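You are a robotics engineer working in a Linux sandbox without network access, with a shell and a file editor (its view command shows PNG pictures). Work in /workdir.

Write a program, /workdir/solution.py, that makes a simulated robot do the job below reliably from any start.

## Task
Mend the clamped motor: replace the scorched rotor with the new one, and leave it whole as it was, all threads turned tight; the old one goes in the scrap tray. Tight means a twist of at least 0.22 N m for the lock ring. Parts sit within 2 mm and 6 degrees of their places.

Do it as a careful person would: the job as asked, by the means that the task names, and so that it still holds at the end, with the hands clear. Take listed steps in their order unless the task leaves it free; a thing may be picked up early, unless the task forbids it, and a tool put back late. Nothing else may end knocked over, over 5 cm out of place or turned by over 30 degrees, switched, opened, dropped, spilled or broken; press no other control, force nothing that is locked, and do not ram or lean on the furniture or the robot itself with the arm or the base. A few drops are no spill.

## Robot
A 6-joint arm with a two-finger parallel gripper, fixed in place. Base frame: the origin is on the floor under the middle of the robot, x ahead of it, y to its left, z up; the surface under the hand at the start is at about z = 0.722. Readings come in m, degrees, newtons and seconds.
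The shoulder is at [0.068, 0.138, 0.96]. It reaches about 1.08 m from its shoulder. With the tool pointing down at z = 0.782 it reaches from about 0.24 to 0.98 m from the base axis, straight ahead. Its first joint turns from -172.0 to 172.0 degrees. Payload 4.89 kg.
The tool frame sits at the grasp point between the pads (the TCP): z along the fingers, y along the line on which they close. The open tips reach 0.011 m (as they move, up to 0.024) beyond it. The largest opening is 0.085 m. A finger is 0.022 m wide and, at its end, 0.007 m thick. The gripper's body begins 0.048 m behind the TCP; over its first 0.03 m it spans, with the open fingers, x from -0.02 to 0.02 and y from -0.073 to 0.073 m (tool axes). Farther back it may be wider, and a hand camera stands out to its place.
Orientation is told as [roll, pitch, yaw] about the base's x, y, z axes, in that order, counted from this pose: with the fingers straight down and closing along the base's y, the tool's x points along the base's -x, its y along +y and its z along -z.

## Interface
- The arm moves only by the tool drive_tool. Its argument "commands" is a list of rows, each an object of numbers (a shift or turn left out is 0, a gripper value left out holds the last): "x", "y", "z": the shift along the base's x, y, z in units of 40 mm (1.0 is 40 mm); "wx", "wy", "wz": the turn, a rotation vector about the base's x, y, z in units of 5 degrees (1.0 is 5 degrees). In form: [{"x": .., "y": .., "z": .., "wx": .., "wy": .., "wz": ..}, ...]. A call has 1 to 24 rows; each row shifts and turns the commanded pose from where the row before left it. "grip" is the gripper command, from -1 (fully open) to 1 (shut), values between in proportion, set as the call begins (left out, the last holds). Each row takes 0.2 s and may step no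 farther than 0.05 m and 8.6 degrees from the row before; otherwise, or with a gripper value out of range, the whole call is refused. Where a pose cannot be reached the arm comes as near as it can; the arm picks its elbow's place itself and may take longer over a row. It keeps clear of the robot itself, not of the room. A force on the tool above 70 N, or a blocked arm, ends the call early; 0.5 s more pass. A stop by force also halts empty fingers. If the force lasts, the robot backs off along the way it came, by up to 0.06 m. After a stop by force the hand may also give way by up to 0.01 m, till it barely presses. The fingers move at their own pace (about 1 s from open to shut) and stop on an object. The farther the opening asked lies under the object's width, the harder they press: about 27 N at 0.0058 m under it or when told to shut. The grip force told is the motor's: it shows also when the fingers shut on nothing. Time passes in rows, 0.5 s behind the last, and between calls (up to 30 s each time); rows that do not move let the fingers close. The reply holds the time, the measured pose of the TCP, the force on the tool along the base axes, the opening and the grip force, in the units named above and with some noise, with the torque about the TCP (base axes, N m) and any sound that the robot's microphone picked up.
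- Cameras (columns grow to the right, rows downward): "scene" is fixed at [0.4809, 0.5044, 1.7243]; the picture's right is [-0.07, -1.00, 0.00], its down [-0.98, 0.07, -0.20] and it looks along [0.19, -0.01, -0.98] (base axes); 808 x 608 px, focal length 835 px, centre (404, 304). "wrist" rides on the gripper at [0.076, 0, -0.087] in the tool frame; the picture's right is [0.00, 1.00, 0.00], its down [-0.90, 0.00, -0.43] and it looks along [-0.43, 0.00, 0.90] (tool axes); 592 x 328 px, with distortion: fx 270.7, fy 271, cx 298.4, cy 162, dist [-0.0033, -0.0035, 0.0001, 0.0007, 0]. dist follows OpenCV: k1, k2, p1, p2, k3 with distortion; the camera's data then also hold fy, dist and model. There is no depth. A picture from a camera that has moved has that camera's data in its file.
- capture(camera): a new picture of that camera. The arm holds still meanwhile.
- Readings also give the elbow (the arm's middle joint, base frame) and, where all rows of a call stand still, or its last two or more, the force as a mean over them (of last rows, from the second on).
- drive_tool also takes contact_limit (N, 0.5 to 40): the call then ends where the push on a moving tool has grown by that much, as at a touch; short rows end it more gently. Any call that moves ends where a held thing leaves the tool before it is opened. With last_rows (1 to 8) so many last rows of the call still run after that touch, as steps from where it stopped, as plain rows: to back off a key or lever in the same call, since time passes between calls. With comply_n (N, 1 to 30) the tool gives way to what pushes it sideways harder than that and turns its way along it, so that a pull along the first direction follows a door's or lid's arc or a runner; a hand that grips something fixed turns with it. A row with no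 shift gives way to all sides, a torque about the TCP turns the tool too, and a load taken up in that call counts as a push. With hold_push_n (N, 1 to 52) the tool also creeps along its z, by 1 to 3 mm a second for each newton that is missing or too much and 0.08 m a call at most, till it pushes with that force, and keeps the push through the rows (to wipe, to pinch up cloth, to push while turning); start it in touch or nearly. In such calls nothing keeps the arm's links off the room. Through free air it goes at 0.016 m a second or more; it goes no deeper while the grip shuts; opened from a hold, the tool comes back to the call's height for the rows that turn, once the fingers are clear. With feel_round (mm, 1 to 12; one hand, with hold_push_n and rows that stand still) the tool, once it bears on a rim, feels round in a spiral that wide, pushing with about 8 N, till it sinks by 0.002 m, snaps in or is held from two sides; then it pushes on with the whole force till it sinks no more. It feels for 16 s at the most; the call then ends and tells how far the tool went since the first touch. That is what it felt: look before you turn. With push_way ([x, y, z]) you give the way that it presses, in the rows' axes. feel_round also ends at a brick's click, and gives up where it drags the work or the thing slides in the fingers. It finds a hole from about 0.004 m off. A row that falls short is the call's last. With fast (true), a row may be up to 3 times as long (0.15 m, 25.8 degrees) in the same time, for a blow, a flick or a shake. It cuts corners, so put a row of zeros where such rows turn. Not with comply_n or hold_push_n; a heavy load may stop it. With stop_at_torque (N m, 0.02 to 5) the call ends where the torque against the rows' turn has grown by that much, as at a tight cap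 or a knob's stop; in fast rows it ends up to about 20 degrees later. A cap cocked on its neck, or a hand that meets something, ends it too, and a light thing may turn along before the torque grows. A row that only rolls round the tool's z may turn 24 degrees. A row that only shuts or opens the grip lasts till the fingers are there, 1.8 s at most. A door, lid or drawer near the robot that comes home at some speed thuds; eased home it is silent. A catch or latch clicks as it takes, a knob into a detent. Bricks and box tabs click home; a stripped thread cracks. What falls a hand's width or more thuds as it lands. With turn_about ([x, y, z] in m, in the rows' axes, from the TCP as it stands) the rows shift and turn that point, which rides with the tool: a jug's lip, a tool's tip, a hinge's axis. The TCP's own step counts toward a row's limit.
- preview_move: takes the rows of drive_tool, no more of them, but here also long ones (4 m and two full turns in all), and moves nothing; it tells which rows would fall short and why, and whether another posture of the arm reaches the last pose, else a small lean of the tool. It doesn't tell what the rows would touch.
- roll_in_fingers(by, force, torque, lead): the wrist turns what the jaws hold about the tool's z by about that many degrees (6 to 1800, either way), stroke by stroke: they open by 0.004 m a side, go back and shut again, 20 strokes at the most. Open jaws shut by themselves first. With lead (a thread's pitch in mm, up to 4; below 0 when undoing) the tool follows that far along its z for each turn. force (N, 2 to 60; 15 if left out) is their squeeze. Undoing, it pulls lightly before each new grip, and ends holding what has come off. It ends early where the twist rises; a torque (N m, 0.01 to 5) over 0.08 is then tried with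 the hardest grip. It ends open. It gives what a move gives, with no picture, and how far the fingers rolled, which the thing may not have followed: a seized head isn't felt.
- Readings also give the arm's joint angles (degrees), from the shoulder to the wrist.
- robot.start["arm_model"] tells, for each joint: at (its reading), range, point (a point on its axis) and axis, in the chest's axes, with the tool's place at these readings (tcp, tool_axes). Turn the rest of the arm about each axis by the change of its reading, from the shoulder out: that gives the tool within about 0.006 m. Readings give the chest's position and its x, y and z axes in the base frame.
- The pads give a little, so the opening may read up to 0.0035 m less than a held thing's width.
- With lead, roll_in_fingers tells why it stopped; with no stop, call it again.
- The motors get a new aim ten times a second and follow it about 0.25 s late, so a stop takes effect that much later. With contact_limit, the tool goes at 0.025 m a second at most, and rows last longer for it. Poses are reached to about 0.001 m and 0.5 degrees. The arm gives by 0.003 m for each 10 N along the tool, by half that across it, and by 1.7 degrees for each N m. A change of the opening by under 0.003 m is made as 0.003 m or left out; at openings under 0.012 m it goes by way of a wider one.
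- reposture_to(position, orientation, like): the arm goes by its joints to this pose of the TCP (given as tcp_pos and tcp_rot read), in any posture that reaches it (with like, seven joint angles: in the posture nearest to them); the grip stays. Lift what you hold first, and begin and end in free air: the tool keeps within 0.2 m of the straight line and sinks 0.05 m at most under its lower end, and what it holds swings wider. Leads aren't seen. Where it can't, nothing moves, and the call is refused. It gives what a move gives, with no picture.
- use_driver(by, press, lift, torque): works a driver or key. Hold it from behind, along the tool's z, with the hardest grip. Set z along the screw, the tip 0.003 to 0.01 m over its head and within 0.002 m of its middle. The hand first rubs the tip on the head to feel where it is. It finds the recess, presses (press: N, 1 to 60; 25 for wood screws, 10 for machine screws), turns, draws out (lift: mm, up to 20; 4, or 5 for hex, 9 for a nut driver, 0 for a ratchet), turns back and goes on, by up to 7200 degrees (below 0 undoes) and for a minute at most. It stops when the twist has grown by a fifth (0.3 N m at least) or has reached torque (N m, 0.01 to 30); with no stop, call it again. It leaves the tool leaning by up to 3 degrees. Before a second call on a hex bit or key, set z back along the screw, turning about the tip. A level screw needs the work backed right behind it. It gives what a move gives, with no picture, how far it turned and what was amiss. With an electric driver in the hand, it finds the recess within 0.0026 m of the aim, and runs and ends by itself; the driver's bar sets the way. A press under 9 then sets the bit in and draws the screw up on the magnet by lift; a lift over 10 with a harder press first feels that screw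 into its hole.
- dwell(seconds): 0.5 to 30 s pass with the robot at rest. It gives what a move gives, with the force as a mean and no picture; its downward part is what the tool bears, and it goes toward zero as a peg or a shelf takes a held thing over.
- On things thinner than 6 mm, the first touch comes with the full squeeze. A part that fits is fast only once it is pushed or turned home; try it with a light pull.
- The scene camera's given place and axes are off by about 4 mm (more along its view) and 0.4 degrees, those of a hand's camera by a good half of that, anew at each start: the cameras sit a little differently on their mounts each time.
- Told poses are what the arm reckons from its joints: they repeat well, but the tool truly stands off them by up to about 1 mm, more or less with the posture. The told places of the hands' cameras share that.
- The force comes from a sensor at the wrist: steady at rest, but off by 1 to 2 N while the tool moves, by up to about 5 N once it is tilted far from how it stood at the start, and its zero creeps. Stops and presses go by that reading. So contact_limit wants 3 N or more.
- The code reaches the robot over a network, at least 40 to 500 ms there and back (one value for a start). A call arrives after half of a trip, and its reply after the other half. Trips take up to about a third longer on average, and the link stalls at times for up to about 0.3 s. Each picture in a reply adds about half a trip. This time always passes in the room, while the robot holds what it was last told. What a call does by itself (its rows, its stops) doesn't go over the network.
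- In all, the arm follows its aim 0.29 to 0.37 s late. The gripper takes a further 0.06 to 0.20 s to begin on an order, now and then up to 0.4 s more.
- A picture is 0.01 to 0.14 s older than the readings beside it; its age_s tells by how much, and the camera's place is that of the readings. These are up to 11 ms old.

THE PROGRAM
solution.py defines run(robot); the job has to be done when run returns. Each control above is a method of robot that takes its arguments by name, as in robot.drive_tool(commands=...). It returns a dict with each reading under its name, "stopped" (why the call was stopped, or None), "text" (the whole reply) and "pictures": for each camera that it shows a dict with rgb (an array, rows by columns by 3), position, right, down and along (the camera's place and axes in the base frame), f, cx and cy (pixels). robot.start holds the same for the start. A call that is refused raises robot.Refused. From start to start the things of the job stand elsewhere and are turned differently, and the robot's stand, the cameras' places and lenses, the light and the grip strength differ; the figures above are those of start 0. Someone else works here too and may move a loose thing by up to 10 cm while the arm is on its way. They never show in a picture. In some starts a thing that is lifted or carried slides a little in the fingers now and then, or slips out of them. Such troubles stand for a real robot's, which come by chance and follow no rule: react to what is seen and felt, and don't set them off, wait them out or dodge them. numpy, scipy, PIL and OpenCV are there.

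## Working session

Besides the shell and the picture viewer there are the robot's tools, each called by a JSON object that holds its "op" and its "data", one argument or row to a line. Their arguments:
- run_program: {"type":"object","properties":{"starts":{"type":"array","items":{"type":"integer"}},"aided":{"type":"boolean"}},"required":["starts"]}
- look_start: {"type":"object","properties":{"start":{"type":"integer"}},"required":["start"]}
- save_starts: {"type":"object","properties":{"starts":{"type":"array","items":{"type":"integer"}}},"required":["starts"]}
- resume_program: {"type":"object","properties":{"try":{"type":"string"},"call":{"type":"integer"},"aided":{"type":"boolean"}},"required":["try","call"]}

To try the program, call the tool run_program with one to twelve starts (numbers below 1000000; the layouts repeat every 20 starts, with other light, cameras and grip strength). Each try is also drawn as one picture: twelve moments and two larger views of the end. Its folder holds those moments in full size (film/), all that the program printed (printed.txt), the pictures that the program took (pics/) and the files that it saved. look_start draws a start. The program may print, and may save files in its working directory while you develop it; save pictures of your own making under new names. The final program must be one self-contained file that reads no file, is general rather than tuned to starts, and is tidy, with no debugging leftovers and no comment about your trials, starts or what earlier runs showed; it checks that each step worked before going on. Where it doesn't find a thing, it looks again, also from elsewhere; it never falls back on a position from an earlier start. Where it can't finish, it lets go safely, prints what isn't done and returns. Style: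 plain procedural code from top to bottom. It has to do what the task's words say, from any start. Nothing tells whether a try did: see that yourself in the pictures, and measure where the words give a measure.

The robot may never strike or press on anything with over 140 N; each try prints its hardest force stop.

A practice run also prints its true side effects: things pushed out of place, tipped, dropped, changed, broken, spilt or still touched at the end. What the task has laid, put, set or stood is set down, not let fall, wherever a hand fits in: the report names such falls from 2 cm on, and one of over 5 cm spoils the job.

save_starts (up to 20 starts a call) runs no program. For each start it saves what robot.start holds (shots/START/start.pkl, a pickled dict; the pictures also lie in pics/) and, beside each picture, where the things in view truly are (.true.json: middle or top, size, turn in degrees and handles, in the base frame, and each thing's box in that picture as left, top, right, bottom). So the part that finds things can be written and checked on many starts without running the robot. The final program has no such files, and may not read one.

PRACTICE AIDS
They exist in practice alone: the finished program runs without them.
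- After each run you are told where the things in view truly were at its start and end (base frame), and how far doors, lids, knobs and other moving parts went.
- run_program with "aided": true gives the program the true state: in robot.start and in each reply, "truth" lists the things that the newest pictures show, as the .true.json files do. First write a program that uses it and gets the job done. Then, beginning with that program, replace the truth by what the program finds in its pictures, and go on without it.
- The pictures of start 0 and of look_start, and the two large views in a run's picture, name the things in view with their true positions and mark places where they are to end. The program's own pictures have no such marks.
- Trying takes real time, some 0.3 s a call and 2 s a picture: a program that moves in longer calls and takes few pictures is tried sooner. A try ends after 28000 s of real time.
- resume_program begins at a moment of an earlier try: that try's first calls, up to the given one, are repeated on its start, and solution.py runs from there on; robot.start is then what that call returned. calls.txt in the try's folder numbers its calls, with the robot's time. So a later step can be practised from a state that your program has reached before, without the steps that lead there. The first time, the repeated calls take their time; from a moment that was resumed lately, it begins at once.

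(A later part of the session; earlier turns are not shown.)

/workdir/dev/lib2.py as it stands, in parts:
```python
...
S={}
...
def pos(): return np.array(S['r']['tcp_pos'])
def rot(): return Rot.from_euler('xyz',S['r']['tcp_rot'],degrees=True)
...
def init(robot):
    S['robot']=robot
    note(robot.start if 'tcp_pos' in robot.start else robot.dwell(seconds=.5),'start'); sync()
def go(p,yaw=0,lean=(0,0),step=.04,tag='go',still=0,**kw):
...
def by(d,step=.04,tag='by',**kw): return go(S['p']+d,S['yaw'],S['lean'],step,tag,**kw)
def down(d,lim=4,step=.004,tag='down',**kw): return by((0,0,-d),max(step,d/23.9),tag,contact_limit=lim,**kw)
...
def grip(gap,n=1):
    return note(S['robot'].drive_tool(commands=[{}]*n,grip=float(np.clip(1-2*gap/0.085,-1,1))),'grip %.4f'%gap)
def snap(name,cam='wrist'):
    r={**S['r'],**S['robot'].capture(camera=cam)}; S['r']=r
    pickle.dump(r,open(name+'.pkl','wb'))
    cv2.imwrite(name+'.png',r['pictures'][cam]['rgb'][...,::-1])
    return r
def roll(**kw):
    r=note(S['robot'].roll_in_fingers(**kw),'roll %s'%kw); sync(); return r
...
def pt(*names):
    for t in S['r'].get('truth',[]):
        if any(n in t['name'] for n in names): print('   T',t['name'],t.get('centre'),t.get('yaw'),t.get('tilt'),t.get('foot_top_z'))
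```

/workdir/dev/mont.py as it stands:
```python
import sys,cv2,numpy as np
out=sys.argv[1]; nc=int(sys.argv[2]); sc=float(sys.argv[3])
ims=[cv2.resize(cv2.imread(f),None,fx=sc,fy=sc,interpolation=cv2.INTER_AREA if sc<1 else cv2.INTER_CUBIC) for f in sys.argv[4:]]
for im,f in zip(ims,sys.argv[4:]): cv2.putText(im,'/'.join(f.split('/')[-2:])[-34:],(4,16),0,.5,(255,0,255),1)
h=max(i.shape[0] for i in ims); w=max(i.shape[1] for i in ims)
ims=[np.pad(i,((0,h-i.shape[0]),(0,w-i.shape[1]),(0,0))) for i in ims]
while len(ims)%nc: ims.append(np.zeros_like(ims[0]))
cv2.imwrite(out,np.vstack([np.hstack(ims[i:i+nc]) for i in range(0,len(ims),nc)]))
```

```bash
cd /workdir; python3 - <<'E'
import pickle,numpy as np
from scipy.spatial.transform import Rotation as Rot
np.set_printoptions(precision=4,suppress=True,linewidth=200)
for s in range(20):
    d=pickle.load(open(f'shots/{s}/start.pkl','rb')); c=d['pictures']['wrist']
    R=Rot.from_euler('xyz',d['tcp_rot'],degrees=True).as_matrix()@np.diag([-1,1,-1])
    sc=d['pictures']['scene']
    print(s,R.T@(c['position']-d['tcp_pos']),R.T@c['along'],c['rgb'].shape,c['f'],c['cx'],c['cy'],c.get('dist'),sc['rgb'].shape,sc.get('dist'),d['joint angles'][3:],np.median(c['rgb'][:80].reshape(-1,3),0))
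E
```

```text
0 [ 0.076   0.     -0.0869] [-0.4299 -0.0004  0.9029] (328, 592, 3) 270.7 298.4 162.0 [-0.0033 -0.0035  0.0001  0.0007  0.    ] (608, 808, 3) None [104.8, 105.6, 90.0, -3.3] [194. 199. 190.]
1 [ 0.0761  0.0002 -0.0866] [-0.4306  0.0004  0.9026] (328, 592, 3) 270.7 298.4 162.0 [-0.0033 -0.0035  0.0001  0.0007  0.    ] (608, 808, 3) None [103.2, 103.4, 90.1, -4.2] [200. 197. 188.]
2 [ 0.0762 -0.0003 -0.0866] [-0.4281  0.0009  0.9038] (328, 592, 3) 270.7 298.4 162.0 [-0.0033 -0.0035  0.0001  0.0007  0.    ] (608, 808, 3) None [111.5, 101.6, 90.0, 25.5] [198. 193. 181.]
3 [ 0.0758  0.0007 -0.0868] [-0.4284  0.0002  0.9036] (328, 592, 3) 270.7 298.4 162.0 [-0.0033 -0.0035  0.0001  0.0007  0.    ] (608, 808, 3) None [90.1, 105.7, 90.1, 64.8] [214. 212. 203.]
4 [ 0.0764  0.0001 -0.0867] [-0.4321 -0.0003  0.9018] (328, 592, 3) 270.7 298.4 162.0 [-0.0033 -0.0035  0.0001  0.0007  0.    ] (608, 808, 3) None [112.2, 105.7, 90.0, 20.6] [230. 231. 221.]
5 [ 0.0753  0.0004 -0.087 ] [-0.4296  0.0011  0.903 ] (328, 592, 3) 270.7 298.4 162.0 [-0.0033 -0.0035  0.0001  0.0007  0.    ] (608, 808, 3) None [97.3, 101.1, 90.0, 50.0] [118. 117. 109.]
6 [ 0.0758  0.0005 -0.087 ] [-0.4306  0.0005  0.9026] (328, 592, 3) 270.7 298.4 162.0 [-0.0033 -0.0035  0.0001  0.0007  0.    ] (608, 808, 3) None [96.7, 103.6, 90.0, 59.6] [156. 151. 179.]
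7 [ 0.0752 -0.0001 -0.0868] [-0.4293 -0.0003  0.9031] (328, 592, 3) 270.7 298.4 162.0 [-0.0033 -0.0035  0.0001  0.0007  0.    ] (608, 808, 3) None [92.0, 95.7, 90.0, -4.1] [206. 206. 197.]
8 [ 0.076  -0.0005 -0.0868] [-0.4314 -0.0013  0.9022] (328, 592, 3) 270.7 298.4 162.0 [-0.0033 -0.0035  0.0001  0.0007  0.    ] (608, 808, 3) None [105.2, 99.4, 90.0, 38.4] [210. 204. 194.]
9 [ 0.075  -0.0001 -0.0866] [-0.4307  0.0007  0.9026] (328, 592, 3) 270.7 298.4 162.0 [-0.0033 -0.0035  0.0001  0.0007  0.    ] (608, 808, 3) None [90.6, 96.5, 90.0, 44.1] [74. 72. 69.]
10 [ 0.0763 -0.0007 -0.0867] [-0.4318  0.0002  0.902 ] (328, 592, 3) 270.7 298.4 162.0 [-0.0033 -0.0035  0.0001  0.0007  0.    ] (608, 808, 3) None [118.2, 109.7, 90.0, -18.7] [198. 202. 196.]
11 [ 0.0752 -0.0002 -0.0869] [-0.4295  0.0002  0.903 ] (328, 592, 3) 270.7 298.4 162.0 [-0.0033 -0.0035  0.0001  0.0007  0.    ] (608, 808, 3) None [103.5, 102.1, 90.0, 17.2] [174. 170. 158.]
12 [ 0.0753 -0.0006 -0.0867] [-0.429  -0.0015  0.9033] (328, 592, 3) 270.7 298.4 162.0 [-0.0033 -0.0035  0.0001  0.0007  0.    ] (608, 808, 3) None [106.6, 108.4, 90.0, 3.8] [185. 184. 169.]
13 [ 0.0758  0.0004 -0.0868] [-0.4303 -0.0007  0.9026] (328, 592, 3) 270.7 298.4 162.0 [-0.0033 -0.0035  0.0001  0.0007  0.    ] (608, 808, 3) None [95.7, 102.2, 90.0, 16.4] [193. 190. 179.]
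14 [ 0.0767 -0.0001 -0.0867] [-0.4296  0.      0.9031] (328, 592, 3) 270.7 298.4 162.0 [-0.0033 -0.0035  0.0001  0.0007  0.    ] (608, 808, 3) None [96.5, 98.3, 90.0, 31.4] [104. 102.  97.]
15 [ 0.0754 -0.0004 -0.087 ] [-0.4302 -0.0003  0.9027] (328, 592, 3) 270.7 298.4 162.0 [-0.0033 -0.0035  0.0001  0.0007  0.    ] (608, 808, 3) None [92.9, 100.5, 89.6, 32.2] [184. 181. 166.]
16 [ 0.0763 -0.0004 -0.0869] [-0.4307  0.0004  0.9024] (328, 592, 3) 270.7 298.4 162.0 [-0.0033 -0.0035  0.0001  0.0007  0.    ] (608, 808, 3) None [114.3, 110.8, 90.0, 47.7] [60. 57. 54.]
17 [ 0.075   0.0003 -0.0865] [-0.4324 -0.0008  0.9017] (328, 592, 3) 270.7 298.4 162.0 [-0.0033 -0.0035  0.0001  0.0007  0.    ] (608, 808, 3) None [108.1, 110.2, 89.9, -4.4] [234. 220. 204.]
18 [ 0.0758  0.0005 -0.0868] [-0.4309  0.0015  0.9025] (328, 592, 3) 270.7 298.4 162.0 [-0.0033 -0.0035  0.0001  0.0007  0.    ] (608, 808, 3) None [92.1, 100.2, 90.0, 9.4] [221. 222. 208.]
19 [ 0.0766  0.     -0.0867] [-0.4307  0.0003  0.9026] (328, 592, 3) 270.7 298.4 162.0 [-0.0033 -0.0035  0.0001  0.0007  0.    ] (608, 808, 3) None [112.2, 105.6, 89.9, 20.4] [181. 173. 161.]
```

```bash
cd /workdir; cat > dev/e12.py <<'E'
def T(name,key='centre'):
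    for t in S['r'].get('truth',[]):
        if name in t['name'] and key in t: return t
def tips(g): return np.interp(g,[.014,.02,.032,.042,.052,.06,.07,.085],[.024,.0239,.0232,.022,.0204,.0188,.016,.0106])
def look(tag,name=None):
    S['n']=S.get('n',0)+1
    r={**S['r'],**S['robot'].capture(camera='wrist')}; S['r']=r
    pickle.dump(r,open('%03d_%s.pkl'%(S['n'],tag),'wb'))
    t=T(name) if name else None
    if t:
        R=rot().as_matrix()@np.diag([-1,1,-1]); o=R.T@(np.array(t['centre'])-pos())
        print('  LOOK',tag,t['centre'],'tilt',t['tilt'],'yaw',t['yaw'],'inhand',np.round(o*1e3,1),'gap',r['finger_gap'])
    elif name: print('  LOOK',tag,'NOT SEEN')
    return t
PARTS={'lock':(.052,.792,.015,.0015),'bell':(.037,.800,.024,.007),'sensor':(.032,.800,.009,.0018),'spacer':(.014,.810,.008,.002)}
def run(robot):
    init(robot)
    M=np.array(T('lock')['centre'][:2]); N=np.array(T('new rotor')['centre'][:2]); tr=T('scrap','top'); print('TRAY',tr)
    go([*S['p'][:2],max(1.0,S['p'][2])]); go([*M,.95]); look('s0','lock')
    go([*M,.865]); look('s1','lock'); go([*M,.865],90); look('s2'); go([*M,.865],178); look('s3'); go([*M,.825],178,step=.01); look('s4');go([*M,.825],0);look('s5')
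    tc=np.array(tr['top'][:2]); sy=-1 if tc[1]>M[1] and tc[0]<M[0]+.02 else 0
    spots={'lock':M+[-.125,.04+.05*sy],'bell':M+[-.125,-.05+.05*sy],'sensor':M+[-.205,.04+.05*sy],'spacer':M+[-.205,-.05+.05*sy]}
    for n,(w,z0,h,up) in PARTS.items():
        z=z0+up+tips(w)
        if n=='lock':
            grip(.065); go([*M,z],step=.01)
            for i in range(4):
                r=roll(by=-1800,force=30,lead=-1.0)
                if r['stopped']: break
        else:
            go([*M,.88]); grip(w+.014); go([*M,.85]); look('pre_'+n,n); go([*M,z],step=.008); grip(0)
        look('grip_'+n,n)
        go([*S['p'][:2],.885],S['yaw'],step=.006); look('up_'+n,n)
        go([*spots[n],.885]); look('carry_'+n,n); go([*spots[n],.722+up+tips(w)+.012]); look('low_'+n,n)
        if S['r']['finger_gap']<w-.005: print('LOST',n); go([*spots[n],.9]); look('lost',n); snap('lost_s','scene'); pt(n); return
        down(.03); grip(w+.014); by((0,0,.035)); look('parked_'+n,n); go([*spots[n],.885])
    go([*M,.885]); grip(.03); go([*M,.85]); look('pre_old','scorch'); go([*M,.88])
    u0=(M-[0,0])/np.linalg.norm(M); off=np.array([-(.024-.011)*.7071,0,(.024+.011)*.7071])
    P=np.array([*M,.8015])+off; L=(45,0)
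    go(P+[0,0,.05],0,L); go(P,0,L,step=.008); grip(0); look('grip_old','scorch'); by((0,0,.10),step=.008); look('up_old','scorch')
    snap('tray_s','scene'); tr=T('scrap','top') or tr; print('TRAY',tr)
    az=(tr['yaw']+90+90)%180-90
    if abs(az)>55: az=-90*np.sign(1) if abs(az)>85 else (az if az<0 else az-180)
    tc=np.array(tr['top'][:2]); u=np.array([np.cos(np.radians(az)),np.sin(np.radians(az))]); Q=tc-u*(.0175+.02475)
    yaw=az+180; j1=np.degrees(np.arctan2(tc[1],tc[0]))-10
    if yaw>j1+165: az=j1-15; yaw=az+180; u=np.array([np.cos(np.radians(az)),np.sin(np.radians(az))]); Q=tc-u*(.0175+.02475)
    go([*Q,.90],yaw,45*u); look('carry_old','scorch'); print('TRAY',T('scrap','top'))
    if S['r']['finger_gap']<.012: print('LOST old'); snap('lost_s','scene'); pt('scorch'); return
    go([*Q,.78],yaw,45*u); look('low_old','scorch'); print('TRAY',T('scrap','top'))
    down(.04); grip(.028); by((0,0,.05),step=.01); look('laid','scorch'); go([*Q,.90],yaw,45*u)
    go([*N,.93]); look('far_new','new'); go([*N,.86]); t=look('pre_new','new'); go([*N,.8195],step=.008); grip(0); look('grip_new','new')
    by((0,0,.04),step=.006); by((0,0,.07),step=.02); look('up_new','new'); go([*M,.93]); go([*M,.90]); look('carry_new','new')
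    if S['r']['finger_gap']<.012: print('LOST new'); snap('lost_s','scene'); pt('new'); return
    down(.085); look('in_new','new'); grip(.03); by((0,0,.03)); look('done_new','new')
    for n in ['spacer','sensor','bell','lock']:
        w,z0,h,up=PARTS[n]
        go([*M,.885]); go([*spots[n],.885]); t=look('far_'+n,n); grip(w+.014)
        p=np.array(t['centre'][:2]) if t else spots[n]
        go([*p,.722+up+tips(w)+.035]); t=look('near_'+n,n)
        if t and np.linalg.norm(np.array(t['centre'][:2])-p)>.002: print('MOVED'); p=np.array(t['centre'][:2]); go([*p,.722+up+tips(w)+.035])
        go([*p,.722+up+tips(w)],step=.008); grip(0); look('regrip_'+n,n)
        go([*p,.885]); look('reup_'+n,n); go([*M,.885]); zz=.842+up+tips(w); go([*M,zz],step=.006); t=look('recarry_'+n,n)
        if S['r']['finger_gap']<w-.005: print('LOST',n); go([*M,.95]); look('lost',n); snap('lost_s','scene'); pt(n); return
        if t and np.linalg.norm(np.array(t['centre'][:2])-M)>.0005: go([*(pos()[:2]+M-t['centre'][:2]),zz])
        down(.05,step=.003); look('in_'+n,n)
        if n!='lock': grip(w+.014); go([*M,.86],step=.01); look('done_'+n,n)
    for i in range(4):
        r=roll(by=1800,force=15,lead=1.0,torque=.35)
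        if r['stopped']: break
    go([*M,.865],S['yaw'],step=.01); look('end','lock')
E
cat dev/lib2.py dev/e12.py > solution.py
cat > dev/summ.sh <<'E'
for d in "$@"; do echo "== $d"; grep -E "LOOK|TRAY|LOST|MOVED|^roll|Error|sound|hear|left|short" $d/printed.txt | cut -c1-150; done
E
```

```text
(no output)
```

{"op": "run_program", "data": {
  "starts": [1],
  "aided": true
}}

```text
start 1: the program ran to its end; ended at 453 s after 203 calls; force stops 0; side effects: none; picture: runs/014_start1/film.png
truly, at the start (base frame, m): new rotor middle [0.715, 0.115, 0.778], turned -90.0 degrees; end bell middle [0.635, 0.25, 0.812], turned -90.0 degrees; lock ring middle [0.635, 0.25, 0.799], turned -90.0 degrees; scorched rotor middle [0.635, 0.25, 0.784], turned -90.0 degrees; scrap tray top [0.743, 0.224, 0.726], turned -14.0 degrees; spur retainer middle [0.61, -0.067, 0.729], turned -90.0 degrees; small red bearing middle [0.58, -0.125, 0.726], turned -90.0 degrees; scrap tray middle [0.743, 0.224, 0.734], turned -14.0 degrees; large blue bearing middle [0.64, -0.125, 0.726], turned -90.0 degrees; gearbox cover middle [0.72, -0.115, 0.737], turned -90.0 degrees; small red bearing middle [0.58, -0.183, 0.726], turned -90.0 degrees; large blue bearing middle [0.64, -0.183, 0.726], turned -90.0 degrees
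truly, at the end (base frame, m): new rotor middle [0.635, 0.25, 0.784], turned -90.0 degrees; end bell middle [0.635, 0.25, 0.812], turned -90.0 degrees; lock ring middle [0.635, 0.25, 0.799], turned -120.0 degrees; scorched rotor middle [0.75, 0.223, 0.736], turned -12.0 degrees; scrap tray top [0.743, 0.224, 0.726], turned -14.0 degrees; scrap tray middle [0.743, 0.224, 0.734], turned -14.0 degrees; motor leaflet middle [0.948, 0.347, 0.855], turned -96.0 degrees; gearbox cover middle [0.72, -0.115, 0.737], turned -90.0 degrees
 0.2898, 0.8851] [0.0, -0.1, 0.1] F [-1.0, -1.0, 0.1] T [0.18, -0.13, 0.01] gap 0.0512 0.1 j7 18.3 
  LOOK far_lock [0.51, 0.291, 0.729] tilt 0 yaw -90.0 inhand [ -0.5   1.2 156.1] gap 0.0512
grip 0.0660 t=320.6 [0.5095, 0.2896, 0.8851] [0.0, 0.1, 0.1] F [-0.76, -0.98, 0.28] T [0.16, -0.11, 0.01] gap 0.0664 0.2 j7 18.2 
go t=321.9 [0.5101, 0.2906, 0.7787] [0.0, 0.2, 0.1] F [-0.6, -0.3, 0.3] T [0.07, -0.08, 0.01] gap 0.0664 0.0 j7 18.3 
  LOOK near_lock [0.51, 0.291, 0.729] tilt 0 yaw -90.0 inhand [-0.1  0.4 49.7] gap 0.0664
go t=323.9 [0.5101, 0.2907, 0.7436] [0.0, 0.1, 0.1] F [-0.3, -0.6, 0.1] T [0.11, -0.02, 0.01] gap 0.0664 0.1 j7 18.3 
grip 0.0000 t=325.9 [0.5101, 0.2907, 0.7436] [0.0, 0.1, 0.1] F [-0.21, -0.77, 0.2] T [0.12, -0.05, 0.01] gap 0.052 23.2 j7 18.3 
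  LOOK regrip_lock [0.51, 0.291, 0.73] tilt 0 yaw -90.0 inhand [ 0.1  0.3 13.6] gap 0.052
go t=327.6 [0.5096, 0.2908, 0.885] [0.0, 0.1, 0.1] F [-0.8, -0.6, -0.7] T [0.14, -0.11, 0.02] gap 0.052 23.5 j7 18.3 
  LOOK reup_lock [0.51, 0.291, 0.871] tilt 0 yaw -90.0 inhand [-0.4  0.2 14. ] gap 0.052
go t=329.4 [0.6351, 0.2501, 0.8847] [0.0, 0.1, 0.1] F [-0.9, -0.7, -0.2] T [0.12, -0.11, 0.01] gap 0.052 23.7 j7 11.1 
go t=331.0 [0.6352, 0.2502, 0.8641] [0.0, 0.1, 0.1] F [-0.8, -0.5, 0.6] T [0.1, -0.11, 0.01] gap 0.052 23.3 j7 11.1 
  LOOK recarry_lock [0.635, 0.251, 0.85] tilt 0 yaw -90.0 inhand [ 0.2  0.8 14.1] gap 0.052
go t=332.1 [0.6356, 0.2486, 0.864] [0.0, 0.1, 0.1] F [-0.9, -0.6, 0.2] T [0.11, -0.11, 0.02] gap 0.052 23.9 j7 11.0 
down t=336.4 [0.6351, 0.2496, 0.8165] [0.0, 0.1, 0.1] F [-0.1, -0.6, -0.3] T [0.08, 0.03, 0.02] gap 0.052 23.4 j7 11.0 ['stopped in row 17: the force on the tool changed by as much ']
  LOOK in_lock [0.635, 0.25, 0.802] tilt 0 yaw -90.0 inhand [ 0.1  0.4 14.5] gap 0.052
roll {'by': 1800, 'force': 15, 'lead': 1.0, 'torque': 0.35} t=402.1 [0.6349, 0.2495, 0.8154] [0.6, -0.6, -139.4] F [-0.79, -0.62, -0.12] T [0.1, -0.1, 0.02] gap 0.0653 0.0 j7 150.8 ['fingers rolled: 1040.0', 'strokes: 7']
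roll {'by': 1800, 'force': 15, 'lead': 1.0, 'torque': 0.35} t=451.3 [0.6348, 0.2494, 0.8159] [-0.5, -0.3, 19.8] F [-0.96, -0.23, 0.43] T [0.04, -0.11, 0.02] gap 0.0653 0.1 j7 -8.5 ['fingers rolled: 361.0', 'strokes: 5', 'stopped: the twist at the wrist rose to the torque asked for']
go t=453.0 [0.6342, 0.2497, 0.865] [-0.2, 0.0, 19.8] F [-0.6, -1.0, 0.2] T [0.15, -0.06, 0.01] gap 0.0653 0.1 j7 -8.6 
  LOOK end [0.635, 0.25, 0.799] tilt 0 yaw -120.0 inhand [-0.9  0.2 66. ] gap 0.0653
```

```bash
cd /workdir; sh dev/summ.sh runs/014_start1
```

```text
== runs/014_start1
TRAY {'name': 'scrap tray', 'top': [0.743, 0.224, 0.726], 'size': [0.08, 0.13], 'yaw': -14.0}
  LOOK s0 [0.635, 0.25, 0.799] tilt 0 yaw -90.0 inhand [-8.000e-01  1.000e-01  1.511e+02] gap 0.0851
  LOOK s1 [0.635, 0.25, 0.799] tilt 0 yaw -90.0 inhand [ 0.2  0.  66.3] gap 0.0851
roll {'by': -1800, 'force': 30, 'lead': -1.0} t=89.8 [0.6349, 0.2496, 0.8182] [0.5, -0.4, 159.4] F [-1.54, -0.82, 0.32] T [0.12, -0.21, 0.01] gap 0.06
roll {'by': -1800, 'force': 30, 'lead': -1.0} t=122.0 [0.6352, 0.2492, 0.8243] [0.6, -0.1, 159.5] F [-0.1, -0.9, 0.0] T [0.13, -0.01, 0.0] gap 0.052 2
  LOOK grip_lock [0.635, 0.25, 0.807] tilt 1 yaw 70.0 inhand [-0.4 -0.9 17.3] gap 0.052
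  LOOK up_lock [0.635, 0.25, 0.868] tilt 1 yaw 70.0 inhand [-0.6 -0.4 17.3] gap 0.052
  LOOK carry_lock [0.51, 0.292, 0.868] tilt 1 yaw -90.0 inhand [ 0.   0.9 17.1] gap 0.052
  LOOK low_lock [0.51, 0.291, 0.739] tilt 1 yaw -90.0 inhand [ 0.   0.2 16.3] gap 0.052
  LOOK parked_lock [0.51, 0.291, 0.729] tilt 0 yaw -90.0 inhand [-0.3  0.3 52.2] gap 0.0664
  LOOK pre_bell [0.635, 0.25, 0.812] tilt 0 yaw -90.0 inhand [ 0.4 -0.1 38.2] gap 0.0512
  LOOK grip_bell [0.635, 0.251, 0.812] tilt 0 yaw -89.0 inhand [-0.4  0.6 17.7] gap 0.0371
  LOOK up_bell [0.635, 0.251, 0.867] tilt 0 yaw -89.0 inhand [-0.4  0.7 17.9] gap 0.0371
  LOOK carry_bell [0.51, 0.2, 0.867] tilt 0 yaw -89.0 inhand [-0.7  0.2 17.4] gap 0.0371
  LOOK low_bell [0.511, 0.201, 0.746] tilt 0 yaw -89.0 inhand [-0.4  0.7 17.8] gap 0.0371
  LOOK parked_bell [0.511, 0.201, 0.734] tilt 0 yaw -89.0 inhand [-1.   0.3 53.3] gap 0.0512
  LOOK pre_sensor [0.635, 0.251, 0.804] tilt 0 yaw -89.0 inhand [-0.6  1.5 45.7] gap 0.0464
  LOOK grip_sensor [0.635, 0.25, 0.805] tilt 0 yaw -89.0 inhand [-0.1  0.3 20.3] gap 0.0317
  LOOK up_sensor [0.635, 0.25, 0.865] tilt 0 yaw -89.0 inhand [-0.1  0.3 20.8] gap 0.0317
  LOOK carry_sensor [0.429, 0.29, 0.865] tilt 0 yaw -89.0 inhand [ 0.2  0.1 20.4] gap 0.0317
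  LOOK low_sensor [0.43, 0.29, 0.738] tilt 0 yaw -89.0 inhand [ 0.5  0.  21.1] gap 0.0317
  LOOK parked_sensor [0.43, 0.291, 0.726] tilt 0 yaw -89.0 inhand [ 0.5  1.  56.3] gap 0.0467
  LOOK pre_spacer [0.635, 0.25, 0.814] tilt 0 yaw -90.0 inhand [-0.4 -0.2 36.4] gap 0.0275
  LOOK grip_spacer [0.635, 0.25, 0.814] tilt 0 yaw -90.0 inhand [ 0.4  0.1 22.1] gap 0.0141
  LOOK up_spacer [0.635, 0.25, 0.863] tilt 0 yaw -90.0 inhand [-0.1  0.1 22. ] gap 0.0141
  LOOK carry_spacer [0.429, 0.2, 0.863] tilt 0 yaw -90.0 inhand [-0.1  0.2 21.7] gap 0.0141
  LOOK low_spacer [0.43, 0.201, 0.738] tilt 0 yaw -90.0 inhand [ 0.2  1.  21.8] gap 0.0141
  LOOK parked_spacer [0.43, 0.201, 0.726] tilt 0 yaw -90.0 inhand [-0.2  0.7 57.3] gap 0.028
  LOOK pre_old [0.635, 0.25, 0.784] tilt 0 yaw -90.0 inhand [-0.2  0.1 65.5] gap 0.0307
  LOOK grip_old [0.635, 0.25, 0.784] tilt 0 yaw -90.0 inhand [23.2  0.7 36.6] gap 0.016
  LOOK up_old [0.635, 0.25, 0.884] tilt 0 yaw -90.0 inhand [23.2  0.5 36.3] gap 0.016
TRAY {'name': 'scrap tray', 'top': [0.743, 0.224, 0.726], 'size': [0.08, 0.13], 'yaw': -14.0}
  LOOK carry_old [0.743, 0.225, 0.888] tilt 85 yaw -14.0 inhand [21.1  0.  37.2] gap 0.016
TRAY {'name': 'scrap tray', 'top': [0.743, 0.224, 0.726], 'size': [0.08, 0.13], 'yaw': -14.0}
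  LOOK low_old [0.743, 0.224, 0.768] tilt 84 yaw -14.0 inhand [21.5  0.  38.8] gap 0.016
TRAY {'name': 'scrap tray', 'top': [0.743, 0.224, 0.726], 'size': [0.08, 0.13], 'yaw': -14.0}
  LOOK laid [0.75, 0.223, 0.736] tilt 90 yaw -12.0 inhand [-16.5  -7.1  74.9] gap 0.0285
  LOOK far_new [0.715, 0.115, 0.778] tilt 0 yaw -90.0 inhand [ -0.3  -1.1 152.5] gap 0.028
  LOOK pre_new [0.715, 0.115, 0.778] tilt 0 yaw -90.0 inhand [-0.3  0.2 81.8] gap 0.028
  LOOK grip_new [0.715, 0.115, 0.779] tilt 1 yaw -90.0 inhand [-0.8  0.2 40.6] gap 0.016
  LOOK up_new [0.715, 0.115, 0.889] tilt 1 yaw -90.0 inhand [-0.3  0.1 40.7] gap 0.016
  LOOK carry_new [0.635, 0.25, 0.859] tilt 1 yaw -90.0 inhand [-0.3  0.2 40.6] gap 0.016
  LOOK in_new [0.636, 0.25, 0.784] tilt 1 yaw -90.0 inhand [-0.7  0.1 41.1] gap 0.016
  LOOK done_new [0.635, 0.25, 0.784] tilt 0 yaw -90.0 inhand [ 0.1  0.1 71. ] gap 0.0304
  LOOK far_spacer [0.43, 0.201, 0.726] tilt 0 yaw -90.0 inhand [ -0.4   1.1 158.8] gap 0.0301
  LOOK near_spacer [0.43, 0.201, 0.726] tilt 0 yaw -90.0 inhand [-0.2 -0.4 56.8] gap 0.0272
  LOOK regrip_spacer [0.43, 0.202, 0.726] tilt 0 yaw -90.0 inhand [-0.   0.4 21.5] gap 0.0141
  LOOK reup_spacer [0.43, 0.202, 0.864] tilt 0 yaw -90.0 inhand [-0.1  0.5 20.9] gap 0.0141
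  LOOK recarry_spacer [0.635, 0.251, 0.846] tilt 0 yaw -90.0 inhand [-0.3  0.7 21.5] gap 0.0141
  LOOK in_spacer [0.635, 0.25, 0.814] tilt 0 yaw -90.0 inhand [-0.   0.6 21.4] gap 0.0141
  LOOK done_spacer [0.635, 0.25, 0.814] tilt 0 yaw -90.0 inhand [-0.3  0.4 46.1] gap 0.028
  LOOK far_sensor [0.43, 0.291, 0.726] tilt 0 yaw -89.0 inhand [  0.4   1.1 158.9] gap 0.028
  LOOK near_sensor [0.43, 0.291, 0.726] tilt 0 yaw -89.0 inhand [-0.3 -0.3 56.1] gap 0.0461
  LOOK regrip_sensor [0.43, 0.292, 0.727] tilt 0 yaw -89.0 inhand [-0.2  0.9 20.5] gap 0.0317
  LOOK reup_sensor [0.431, 0.292, 0.865] tilt 0 yaw -89.0 inhand [-1.3  0.9 20.5] gap 0.0317
  LOOK recarry_sensor [0.636, 0.251, 0.846] tilt 0 yaw -89.0 inhand [-0.8  0.9 20.6] gap 0.0317
  LOOK in_sensor [0.635, 0.25, 0.804] tilt 0 yaw -89.0 inhand [-1.2  0.8 21.4] gap 0.0317
  LOOK done_sensor [0.635, 0.25, 0.804] tilt 0 yaw -89.0 inhand [-0.1  0.2 55.9] gap 0.0467
  LOOK far_bell [0.511, 0.201, 0.734] tilt 0 yaw -89.0 inhand [ -1.2   0.5 150.6] gap 0.0467
  LOOK near_bell [0.511, 0.201, 0.734] tilt 0 yaw -89.0 inhand [ 0.2 -0.2 52.8] gap 0.0515
  LOOK regrip_bell [0.511, 0.202, 0.734] tilt 0 yaw -89.0 inhand [ 0.3  1.1 17.8] gap 0.0371
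  LOOK reup_bell [0.511, 0.202, 0.868] tilt 0 yaw -89.0 inhand [-0.5  1.  17. ] gap 0.0371
  LOOK recarry_bell [0.634, 0.251, 0.854] tilt 0 yaw -89.0 inhand [ 0.8  1.1 17.7] gap 0.0371
  LOOK in_bell [0.636, 0.249, 0.812] tilt 0 yaw -89.0 inhand [ 0.2  0.2 17.4] gap 0.0371
  LOOK done_bell [0.636, 0.25, 0.812] tilt 0 yaw -89.0 inhand [-1.6 -0.5 47.8] gap 0.0512
  LOOK far_lock [0.51, 0.291, 0.729] tilt 0 yaw -90.0 inhand [ -0.5   1.2 156.1] gap 0.0512
  LOOK near_lock [0.51, 0.291, 0.729] tilt 0 yaw -90.0 inhand [-0.1  0.4 49.7] gap 0.0664
  LOOK regrip_lock [0.51, 0.291, 0.73] tilt 0 yaw -90.0 inhand [ 0.1  0.3 13.6] gap 0.052
  LOOK reup_lock [0.51, 0.291, 0.871] tilt 0 yaw -90.0 inhand [-0.4  0.2 14. ] gap 0.052
  LOOK recarry_lock [0.635, 0.251, 0.85] tilt 0 yaw -90.0 inhand [ 0.2  0.8 14.1] gap 0.052
  LOOK in_lock [0.635, 0.25, 0.802] tilt 0 yaw -90.0 inhand [ 0.1  0.4 14.5] gap 0.052
roll {'by': 1800, 'force': 15, 'lead': 1.0, 'torque': 0.35} t=402.1 [0.6349, 0.2495, 0.8154] [0.6, -0.6, -139.4] F [-0.79, -0.62, -0.12] T [0.1, -0.1,
roll {'by': 1800, 'force': 15, 'lead': 1.0, 'torque': 0.35} t=451.3 [0.6348, 0.2494, 0.8159] [-0.5, -0.3, 19.8] F [-0.96, -0.23, 0.43] T [0.04, -0.11,
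  LOOK end [0.635, 0.25, 0.799] tilt 0 yaw -120.0 inhand [-0.9  0.2 66. ] gap 0.0653
```

```bash
cd /workdir; (cat dev/lib2.py; cat <<'E'
import builtins
def print(*a):
    with open('log.txt','a') as f: builtins.print(*a,file=f)
np.set_printoptions(suppress=True)
E
cat dev/e12.py) > solution.py
cat > dev/anom.py <<'E'
import sys,re,numpy as np
for d in sys.argv[1:]:
    print('==',d); prev=None
    for l in open(d+'/log.txt'):
        m=re.match(r'\s+LOOK (\w+?)_(\w+) (\[.*?\]) tilt (\S+) yaw (\S+) inhand \[(.*?)\] gap (\S+)',l)
        if m:
            k,n=m[1],m[2]; o=np.array(m[6].split(),float)
            if k in('up','carry','low','reup','recarry','in') and prev and (np.abs(o-prev[1]).max()>1.7 or (n!='old' and abs(float(m[4])-prev[2])>1)): print(prev[0][:130]); print(l.rstrip()[:130])
            prev=(l.rstrip(),o,float(m[4]))
        elif re.search('LOST|MOVED|Error|sound|hear|NOT SEEN|left|short',l): print(l.rstrip()[:260])
        elif l.startswith('TRAY'):
            if l!=globals().get('tr'): print(l.rstrip()[:100])
            tr=l
        elif l.startswith('roll'): print('roll',l[l.find('j7'):].rstrip())
E
```

```text
(no output)
```

{"op": "run_program", "data": {
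  "starts": [9,16,5,7,14,13],
  "aided": true
}}

```text
start 9: the program ran to its end; ended at 283 s after 159 calls; force stops 0; side effects: none; picture: runs/015_start9/film.png
truly, at the start (base frame, m): new rotor middle [0.815, 0.165, 0.778], turned -90.0 degrees; end bell middle [0.735, 0.3, 0.812], turned -90.0 degrees; lock ring middle [0.735, 0.3, 0.799], turned -90.0 degrees; scrap tray top [0.898, 0.194, 0.726], turned -180.0 degrees
truly, at the end (base frame, m): new rotor middle [0.735, 0.3, 0.784], turned -89.0 degrees; rotor spacer middle [0.735, 0.3, 0.814], turned -90.0 degrees; sensor ring middle [0.531, 0.342, 0.726], turned -76.0 degrees; end bell middle [0.61, 0.25, 0.734], turned -90.0 degrees; lock ring middle [0.61, 0.34, 0.729], turned -90.0 degrees; scorched rotor middle [0.888, 0.195, 0.736], turned -4.0 degrees; scrap tray top [0.896, 0.194, 0.726], turned -179.0 degrees; scrap tray middle [0.896, 0.194, 0.734], turned -179.0 degrees; motor leaflet middle [1.061, 0.29, 0.855], turned -92.0 degrees; spur retainer middle [0.71, -0.017, 0.729], turned -90.0 degrees; gearbox cover middle [0.82, -0.065, 0.737], turned -90.0 degrees; large blue bearing middle [0.74, -0.075, 0.726], turned -90.0 degrees; small red bearing middle [0.68, -0.075, 0.726], turned -90.0 degrees

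start 16: the program ran to its end; ended at 475 s after 200 calls; force stops 0; side effects: none; picture: runs/015_start16/film.png
truly, at the start (base frame, m): new rotor middle [0.715, 0.215, 0.778], turned -90.0 degrees; end bell middle [0.635, 0.35, 0.812], turned -90.0 degrees; lock ring middle [0.635, 0.35, 0.799], turned -90.0 degrees; scorched rotor middle [0.635, 0.35, 0.784], turned -90.0 degrees; scrap tray top [0.66, 0.543, 0.726], turned -109.0 degrees
truly, at the end (base frame, m): new rotor middle [0.635, 0.35, 0.784], turned -90.0 degrees; end bell middle [0.635, 0.35, 0.812], turned -90.0 degrees; lock ring middle [0.635, 0.35, 0.799], turned -126.0 degrees; scorched rotor middle [0.66, 0.535, 0.736], turned 70.0 degrees; scrap tray top [0.661, 0.543, 0.726], turned -109.0 degrees; scrap tray middle [0.661, 0.543, 0.734], turned -109.0 degrees; motor leaflet middle [0.923, 0.233, 0.855], turned -98.0 degrees; gearbox cover middle [0.72, -0.015, 0.737], turned -90.0 degrees

start 5: the program ran to its end; ended at 434 s after 201 calls; force stops 0; side effects: none; picture: runs/015_start5/film.png
truly, at the start (base frame, m): new rotor middle [0.815, 0.215, 0.778], turned -90.0 degrees; end bell middle [0.735, 0.35, 0.812], turned -90.0 degrees; lock ring middle [0.735, 0.35, 0.799], turned -90.0 degrees; scorched rotor middle [0.735, 0.35, 0.784], turned -90.0 degrees; scrap tray top [0.677, 0.473, 0.726], turned -80.0 degrees
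truly, at the end (base frame, m): new rotor middle [0.735, 0.35, 0.784], turned -90.0 degrees; end bell middle [0.735, 0.35, 0.812], turned -90.0 degrees; lock ring middle [0.735, 0.35, 0.799], turned -118.0 degrees; scorched rotor middle [0.679, 0.47, 0.736], turned 101.0 degrees; scrap tray top [0.677, 0.474, 0.726], turned -80.0 degrees; scrap tray middle [0.677, 0.474, 0.734], turned -80.0 degrees; motor leaflet middle [0.99, 0.384, 0.855], turned -88.0 degrees; large blue bearing middle [0.74, -0.025, 0.726], turned -90.0 degrees; small red bearing middle [0.68, -0.025, 0.726], turned -90.0 degrees

start 7: the program ran to its end; ended at 442 s after 204 calls; force stops 0; side effects: none; picture: runs/015_start7/film.png
truly, at the start (base frame, m): new rotor middle [0.715, 0.265, 0.778], turned -90.0 degrees; end bell middle [0.635, 0.4, 0.812], turned -90.0 degrees; lock ring middle [0.635, 0.4, 0.799], turned -90.0 degrees; scorched rotor middle [0.635, 0.4, 0.784], turned -90.0 degrees; scrap tray top [0.676, 0.575, 0.726], turned -93.0 degrees; spur retainer middle [0.61, 0.083, 0.729], turned -90.0 degrees; small red bearing middle [0.58, 0.025, 0.726], turned -90.0 degrees; large blue bearing middle [0.64, 0.025, 0.726], turned -90.0 degrees; gearbox cover middle [0.72, 0.035, 0.737], turned -90.0 degrees; small red bearing middle [0.58, -0.033, 0.726], turned -90.0 degrees; large blue bearing middle [0.64, -0.033, 0.726], turned -90.0 degrees
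truly, at the end (base frame, m): new rotor middle [0.635, 0.4, 0.784], turned -90.0 degrees; end bell middle [0.635, 0.4, 0.812], turned -90.0 degrees; lock ring middle [0.635, 0.4, 0.799], turned 123.0 degrees; scorched rotor middle [0.675, 0.583, 0.736], turned 89.0 degrees; scrap tray top [0.676, 0.575, 0.726], turned -93.0 degrees; scrap tray middle [0.676, 0.575, 0.734], turned -93.0 degrees; motor leaflet middle [0.928, 0.434, 0.855], turned -79.0 degrees; gearbox cover middle [0.72, 0.035, 0.737], turned -90.0 degrees

start 14: the program ran to its end; ended at 455 s after 201 calls; force stops 0; side effects: none; picture: runs/015_start14/film.png
truly, at the start (base frame, m): new rotor middle [0.865, 0.315, 0.778], turned -90.0 degrees; end bell middle [0.785, 0.45, 0.812], turned -90.0 degrees; lock ring middle [0.785, 0.45, 0.799], turned -90.0 degrees; scorched rotor middle [0.785, 0.45, 0.784], turned -90.0 degrees; scrap tray top [0.835, 0.612, 0.726], turned -105.0 degrees
truly, at the end (base frame, m): new rotor middle [0.785, 0.45, 0.784], turned -90.0 degrees; end bell middle [0.785, 0.45, 0.812], turned -90.0 degrees; lock ring middle [0.785, 0.45, 0.799], turned -127.0 degrees; scorched rotor middle [0.834, 0.612, 0.736], turned 75.0 degrees; scrap tray top [0.835, 0.612, 0.726], turned -104.0 degrees; scrap tray middle [0.835, 0.612, 0.734], turned -104.0 degrees; motor leaflet middle [1.073, 0.404, 0.855], turned -95.0 degrees; gearbox cover middle [0.87, 0.085, 0.737], turned -90.0 degrees; large blue bearing middle [0.79, 0.075, 0.726], turned -90.0 degrees

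start 13: the program ran to its end; ended at 465 s after 204 calls; force stops 0; side effects: none; picture: runs/015_start13/film.png
truly, at the start (base frame, m): new rotor middle [0.715, 0.265, 0.778], turned -90.0 degrees; end bell middle [0.635, 0.4, 0.812], turned -90.0 degrees; lock ring middle [0.635, 0.4, 0.799], turned -90.0 degrees; scorched rotor middle [0.635, 0.4, 0.784], turned -90.0 degrees; scrap tray top [0.607, 0.52, 0.726], turned -71.0 degrees; spur retainer middle [0.61, 0.083, 0.729], turned -90.0 degrees; scrap tray middle [0.607, 0.52, 0.734], turned -71.0 degrees; small red bearing middle [0.58, 0.025, 0.726], turned -90.0 degrees; large blue bearing middle [0.64, 0.025, 0.726], turned -90.0 degrees; gearbox cover middle [0.72, 0.035, 0.737], turned -90.0 degrees
truly, at the end (base frame, m): new rotor middle [0.635, 0.4, 0.784], turned -90.0 degrees; end bell middle [0.635, 0.4, 0.812], turned -90.0 degrees; lock ring middle [0.635, 0.4, 0.799], turned -119.0 degrees; scorched rotor middle [0.607, 0.528, 0.736], turned 107.0 degrees; scrap tray top [0.611, 0.522, 0.726], turned -71.0 degrees; scrap tray middle [0.611, 0.522, 0.734], turned -71.0 degrees; motor leaflet middle [0.947, 0.32, 0.855], turned -91.0 degrees; spur retainer middle [0.61, 0.083, 0.729], turned -90.0 degrees; gearbox cover middle [0.72, 0.035, 0.737], turned -90.0 degrees; large blue bearing middle [0.64, 0.025, 0.726], turned -90.0 degrees; small red bearing middle [0.58, 0.025, 0.726], turned -90.0 degrees
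```

```bash
cd /workdir; python3 dev/anom.py runs/01[5-9]* runs/02*
```

```text
== runs/015_start13
TRAY {'name': 'scrap tray', 'top': [0.607, 0.52, 0.726], 'size': [0.08, 0.13], 'yaw': -71.0}
roll j7 -155.7 ['fingers rolled: -900.0', 'strokes: 6']
roll j7 -155.3 ['fingers rolled: -360.0', 'strokes: 3', 'stopped: it has come off its thread and is still held']
  LOOK carry_old [0.608, 0.52, 0.891] tilt 90 yaw 106.0 inhand [24.5 -0.4 36.9] gap 0.0161
  LOOK low_old [0.606, 0.52, 0.762] tilt 67 yaw 106.0 inhand [16.7 -0.5 42.2] gap 0.0161
roll j7 153.0 ['fingers rolled: 1030.0', 'strokes: 7']
roll j7 -25.7 ['fingers rolled: 180.0', 'strokes: 4', 'stopped: the twist at the wrist rose to the torque asked for']
== runs/015_start14
TRAY {'name': 'scrap tray', 'top': [0.835, 0.612, 0.726], 'size': [0.08, 0.13], 'yaw': -105.0}
roll j7 -147.1 ['fingers rolled: -890.0', 'strokes: 6']
roll j7 -146.7 ['fingers rolled: -360.0', 'strokes: 3', 'stopped: it has come off its thread and is still held']
roll j7 152.4 ['fingers rolled: 1030.0', 'strokes: 7']
roll j7 71.2 ['fingers rolled: 79.0', 'strokes: 3', 'stopped: the twist at the wrist rose to the torque asked for']
== runs/015_start16
TRAY {'name': 'scrap tray', 'top': [0.66, 0.543, 0.726], 'size': [0.08, 0.13], 'yaw': -109.0}
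roll j7 -149.8 ['fingers rolled: -890.0', 'strokes: 6']
roll j7 -149.4 ['fingers rolled: -360.0', 'strokes: 3', 'stopped: it has come off its thread and is still held']
roll j7 150.1 ['fingers rolled: 1030.0', 'strokes: 7']
roll j7 67.4 ['fingers rolled: 82.0', 'strokes: 3', 'stopped: the twist at the wrist rose to the torque asked for']
== runs/015_start5
TRAY {'name': 'scrap tray', 'top': [0.677, 0.473, 0.726], 'size': [0.08, 0.13], 'yaw': -80.0}
roll j7 -152.5 ['fingers rolled: -890.0', 'strokes: 6']
roll j7 -152.1 ['fingers rolled: -360.0', 'strokes: 3', 'stopped: it has come off its thread and is still held']
roll j7 146.4 ['fingers rolled: 1030.0', 'strokes: 7']
roll j7 -33.1 ['fingers rolled: 181.0', 'strokes: 4', 'stopped: the twist at the wrist rose to the torque asked for']
== runs/015_start7
TRAY {'name': 'scrap tray', 'top': [0.676, 0.575, 0.726], 'size': [0.08, 0.13], 'yaw': -93.0}
roll j7 -155.7 ['fingers rolled: -900.0', 'strokes: 6']
roll j7 -155.8 ['fingers rolled: -360.0', 'strokes: 3', 'stopped: it has come off its thread and is still held']
  LOOK up_lock [0.634, 0.4, 0.869] tilt 1 yaw 90.0 inhand [-0.6 -1.1 16.3] gap 0.052
  LOOK carry_lock [0.51, 0.441, 0.869] tilt 1 yaw -89.0 inhand [-0.1  1.2 16.4] gap 0.052
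  LOOK up_old [0.635, 0.4, 0.885] tilt 1 yaw -90.0 inhand [23.7  0.6 36.2] gap 0.016
  LOOK carry_old [0.675, 0.576, 0.891] tilt 90 yaw 88.0 inhand [23.  -1.1 36.4] gap 0.016
roll j7 153.5 ['fingers rolled: 1030.0', 'strokes: 7']
roll j7 0.4 ['fingers rolled: 181.0', 'strokes: 4', 'stopped: the twist at the wrist rose to the torque asked for']
== runs/015_start9
TRAY {'name': 'scrap tray', 'top': [0.898, 0.194, 0.726], 'size': [0.08, 0.13], 'yaw': -180.0}
roll j7 -146.2 ['fingers rolled: -880.0', 'strokes: 6']
roll j7 -145.9 ['fingers rolled: -360.0', 'strokes: 3', 'stopped: it has come off its thread and is still held']
go t=277.3 [0.5304, 0.3402, 0.8632] [-2.3, -2.8, -5.5] F [-0.1, 0.3, -0.7] T [-0.06, 0.01, -0.01] gap 0.0 21.5 j7 29.5 ['stopped in row 4: the held thing left the tool; the commande']
  LOOK regrip_sensor [0.531, 0.34, 0.727] tilt 0 yaw -90.0 inhand [ 1.1  0.5 20.5] gap 0.0316
  LOOK reup_sensor [0.531, 0.342, 0.726] tilt 0 yaw -76.0 inhand [  6.3   7.3 136.9] gap 0.0
  LOOK reup_sensor [0.531, 0.342, 0.726] tilt 0 yaw -76.0 inhand [  6.3   7.3 136.9] gap 0.0
  LOOK recarry_sensor [0.531, 0.342, 0.726] tilt 0 yaw -76.0 inhand [213.7  27.4 129.9] gap 0.0
LOST sensor
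== runs/02*Traceback (most recent call last):
  File "/workdir/dev/anom.py", line 4, in <module>
    for l in open(d+'/log.txt'):
             ~~~~^^^^^^^^^^^^^^
FileNotFoundError: [Errno 2] No such file or directory: 'runs/02*/log.txt'
```

```bash
cd /workdir/runs; grep -B6 -A4 "left the tool" 015_start9/log.txt | cut -c1-170; echo; grep -A8 "LOOK carry_old" 015_start13/log.txt | cut -c1-170; echo;  tail -9 015_start7/log.txt | cut -c1-220; grep -h "LOOK in_lock" 015*/log.txt; grep -h "^grip 0.0000" 015*/log.txt | grep "gap 0.052" | cut -d' ' -f18-21; cd ..; python3 dev/mont.py v.png 2 1.0 runs/015_start13/film/0[5-8]*.png
```

```text
grip 0.0460 t=271.1 [0.53, 0.34, 0.8848] [-2.3, -2.8, -5.5] F [0.03, -0.05, -0.2] T [-0.01, 0.02, 0.0] gap 0.046 0.0 j7 29.5 
go t=272.4 [0.5309, 0.3404, 0.7816] [-2.4, -2.7, -5.5] F [-0.3, -0.2, 0.1] T [0.01, -0.05, 0.02] gap 0.046 0.0 j7 29.5 
  LOOK near_sensor [0.531, 0.34, 0.726] tilt 0 yaw -90.0 inhand [ 2.5  1.9 55.5] gap 0.046
go t=274.3 [0.5311, 0.3403, 0.7474] [-2.3, -2.8, -5.5] F [-0.1, 0.2, 0.0] T [-0.05, -0.02, 0.01] gap 0.046 0.1 j7 29.5 
grip 0.0000 t=275.9 [0.5311, 0.3403, 0.7475] [-2.3, -2.8, -5.5] F [-0.13, 0.28, 0.32] T [-0.03, -0.01, 0.01] gap 0.0316 26.9 j7 29.5 
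  LOOK regrip_sensor [0.531, 0.34, 0.727] tilt 0 yaw -90.0 inhand [ 1.1  0.5 20.5] gap 0.0316
go t=277.3 [0.5304, 0.3402, 0.8632] [-2.3, -2.8, -5.5] F [-0.1, 0.3, -0.7] T [-0.06, 0.01, -0.01] gap 0.0 21.5 j7 29.5 ['stopped in row 4: the held thing left the tool; t
  LOOK reup_sensor [0.531, 0.342, 0.726] tilt 0 yaw -76.0 inhand [  6.3   7.3 136.9] gap 0.0
go t=279.4 [0.7346, 0.2998, 0.8844] [-2.3, -2.6, -5.5] F [-0.2, 0.0, -0.1] T [-0.03, -0.03, 0.0] gap 0.0 21.4 j7 20.1 
go t=280.7 [0.735, 0.3001, 0.8672] [-2.3, -2.8, -5.5] F [0.1, 0.2, 0.6] T [-0.04, 0.02, 0.01] gap 0.0 21.7 j7 20.1 
  LOOK recarry_sensor [0.531, 0.342, 0.726] tilt 0 yaw -76.0 inhand [213.7  27.4 129.9] gap 0.0

  LOOK carry_old [0.608, 0.52, 0.891] tilt 90 yaw 106.0 inhand [24.5 -0.4 36.9] gap 0.0161
TRAY {'name': 'scrap tray', 'top': [0.607, 0.52, 0.726], 'size': [0.08, 0.13], 'yaw': -71.0}
go t=231.8 [0.5661, 0.5083, 0.7801] [0.1, 44.9, -164.3] F [-0.3, -1.3, 3.5] T [-0.01, 0.53, 0.12] gap 0.0161 24.5 j7 -162.2 
  LOOK low_old [0.606, 0.52, 0.762] tilt 67 yaw 106.0 inhand [16.7 -0.5 42.2] gap 0.0161
TRAY {'name': 'scrap tray', 'top': [0.607, 0.52, 0.726], 'size': [0.08, 0.13], 'yaw': -71.0}
down t=234.9 [0.5665, 0.5083, 0.7505] [0.1, 45.0, -164.3] F [-0.3, -1.6, 5.6] T [0.05, 0.44, 0.17] gap 0.0161 24.9 j7 -162.2 ['stopped in row 11: the force on the tool ch
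grip 0.0280 t=236.4 [0.5665, 0.5083, 0.7505] [0.1, 45.0, -164.3] F [-0.39, -1.65, 4.89] T [0.03, 0.43, 0.18] gap 0.0281 0.1 j7 -162.2 
by t=238.4 [0.5664, 0.5085, 0.8002] [0.1, 45.0, -164.3] F [-0.4, -1.6, 4.6] T [0.05, 0.43, 0.15] gap 0.0281 0.1 j7 -162.2 
  LOOK laid [0.607, 0.528, 0.736] tilt 90 yaw 107.0 inhand [-14.   -7.9  76.8] gap 0.0281

go t=334.1 [0.6351, 0.4002, 0.8638] [0.0, 0.1, 0.3] F [-0.1, -0.5, -0.2] T [0.09, -0.02, 0.01] gap 0.052 44.1 j7 23.5 
  LOOK recarry_lock [0.635, 0.401, 0.849] tilt 0 yaw -89.0 inhand [ 0.1  0.8 14.8] gap 0.052
go t=335.4 [0.6347, 0.3991, 0.8642] [0.1, 0.0, 0.3] F [-0.1, -0.7, -0.3] T [0.11, 0.0, 0.01] gap 0.052 43.6 j7 23.4 
down t=339.3 [0.6354, 0.3991, 0.8208] [0.0, 0.1, 0.3] F [0.0, -1.1, 0.2] T [0.14, 0.06, 0.02] gap 0.052 44.1 j7 23.4 ['stopped in row 17: the force on the tool changed by as much ']
  LOOK in_lock [0.636, 0.4, 0.806] tilt 0 yaw -89.0 inhand [-0.6  0.9 14.8] gap 0.052
roll {'by': 1800, 'force': 15, 'lead': 1.0, 'torque': 0.35} t=404.8 [0.6346, 0.3992, 0.8194] [0.9, -0.3, -129.5] F [0.2, -0.31, -0.53] T [0.08, 0.03, 0.0] gap 0.0647 0.1 j7 153.5 ['fingers rolled: 1030.0', 'strokes: 7']
roll {'by': 1800, 'force': 15, 'lead': 1.0, 'torque': 0.35} t=440.1 [0.635, 0.3993, 0.82] [-1.2, -0.2, 23.8] F [-0.38, -0.72, -0.39] T [0.1, -0.08, 0.02] gap 0.0653 0.0 j7 0.4 ['fingers rolled: 181.0', 'strokes: 4', 'sto
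go t=441.9 [0.6351, 0.3999, 0.8647] [-0.3, 0.1, 23.8] F [-1.1, -0.4, -1.0] T [0.06, -0.16, 0.01] gap 0.0653 0.1 j7 0.1 
  LOOK end [0.635, 0.4, 0.799] tilt 0 yaw 123.0 inhand [-0.1  0.5 65.7] gap 0.0653
  LOOK in_lock [0.635, 0.4, 0.802] tilt 0 yaw -90.0 inhand [ 0.2  0.2 14.6] gap 0.0521
  LOOK in_lock [0.785, 0.45, 0.802] tilt 0 yaw -90.0 inhand [-0.3  0.1 14.6] gap 0.0521
  LOOK in_lock [0.635, 0.35, 0.802] tilt 0 yaw -90.0 inhand [ 0.1 -0.1 14.6] gap 0.052
  LOOK in_lock [0.735, 0.35, 0.802] tilt 0 yaw -89.0 inhand [-0.4  0.4 14.5] gap 0.0521
  LOOK in_lock [0.636, 0.4, 0.806] tilt 0 yaw -89.0 inhand [-0.6  0.9 14.8] gap 0.052
gap 0.0521 24.8 j7
gap 0.0521 39.0 j7
gap 0.052 33.5 j7
gap 0.0521 23.0 j7
gap 0.052 43.6 j7
```

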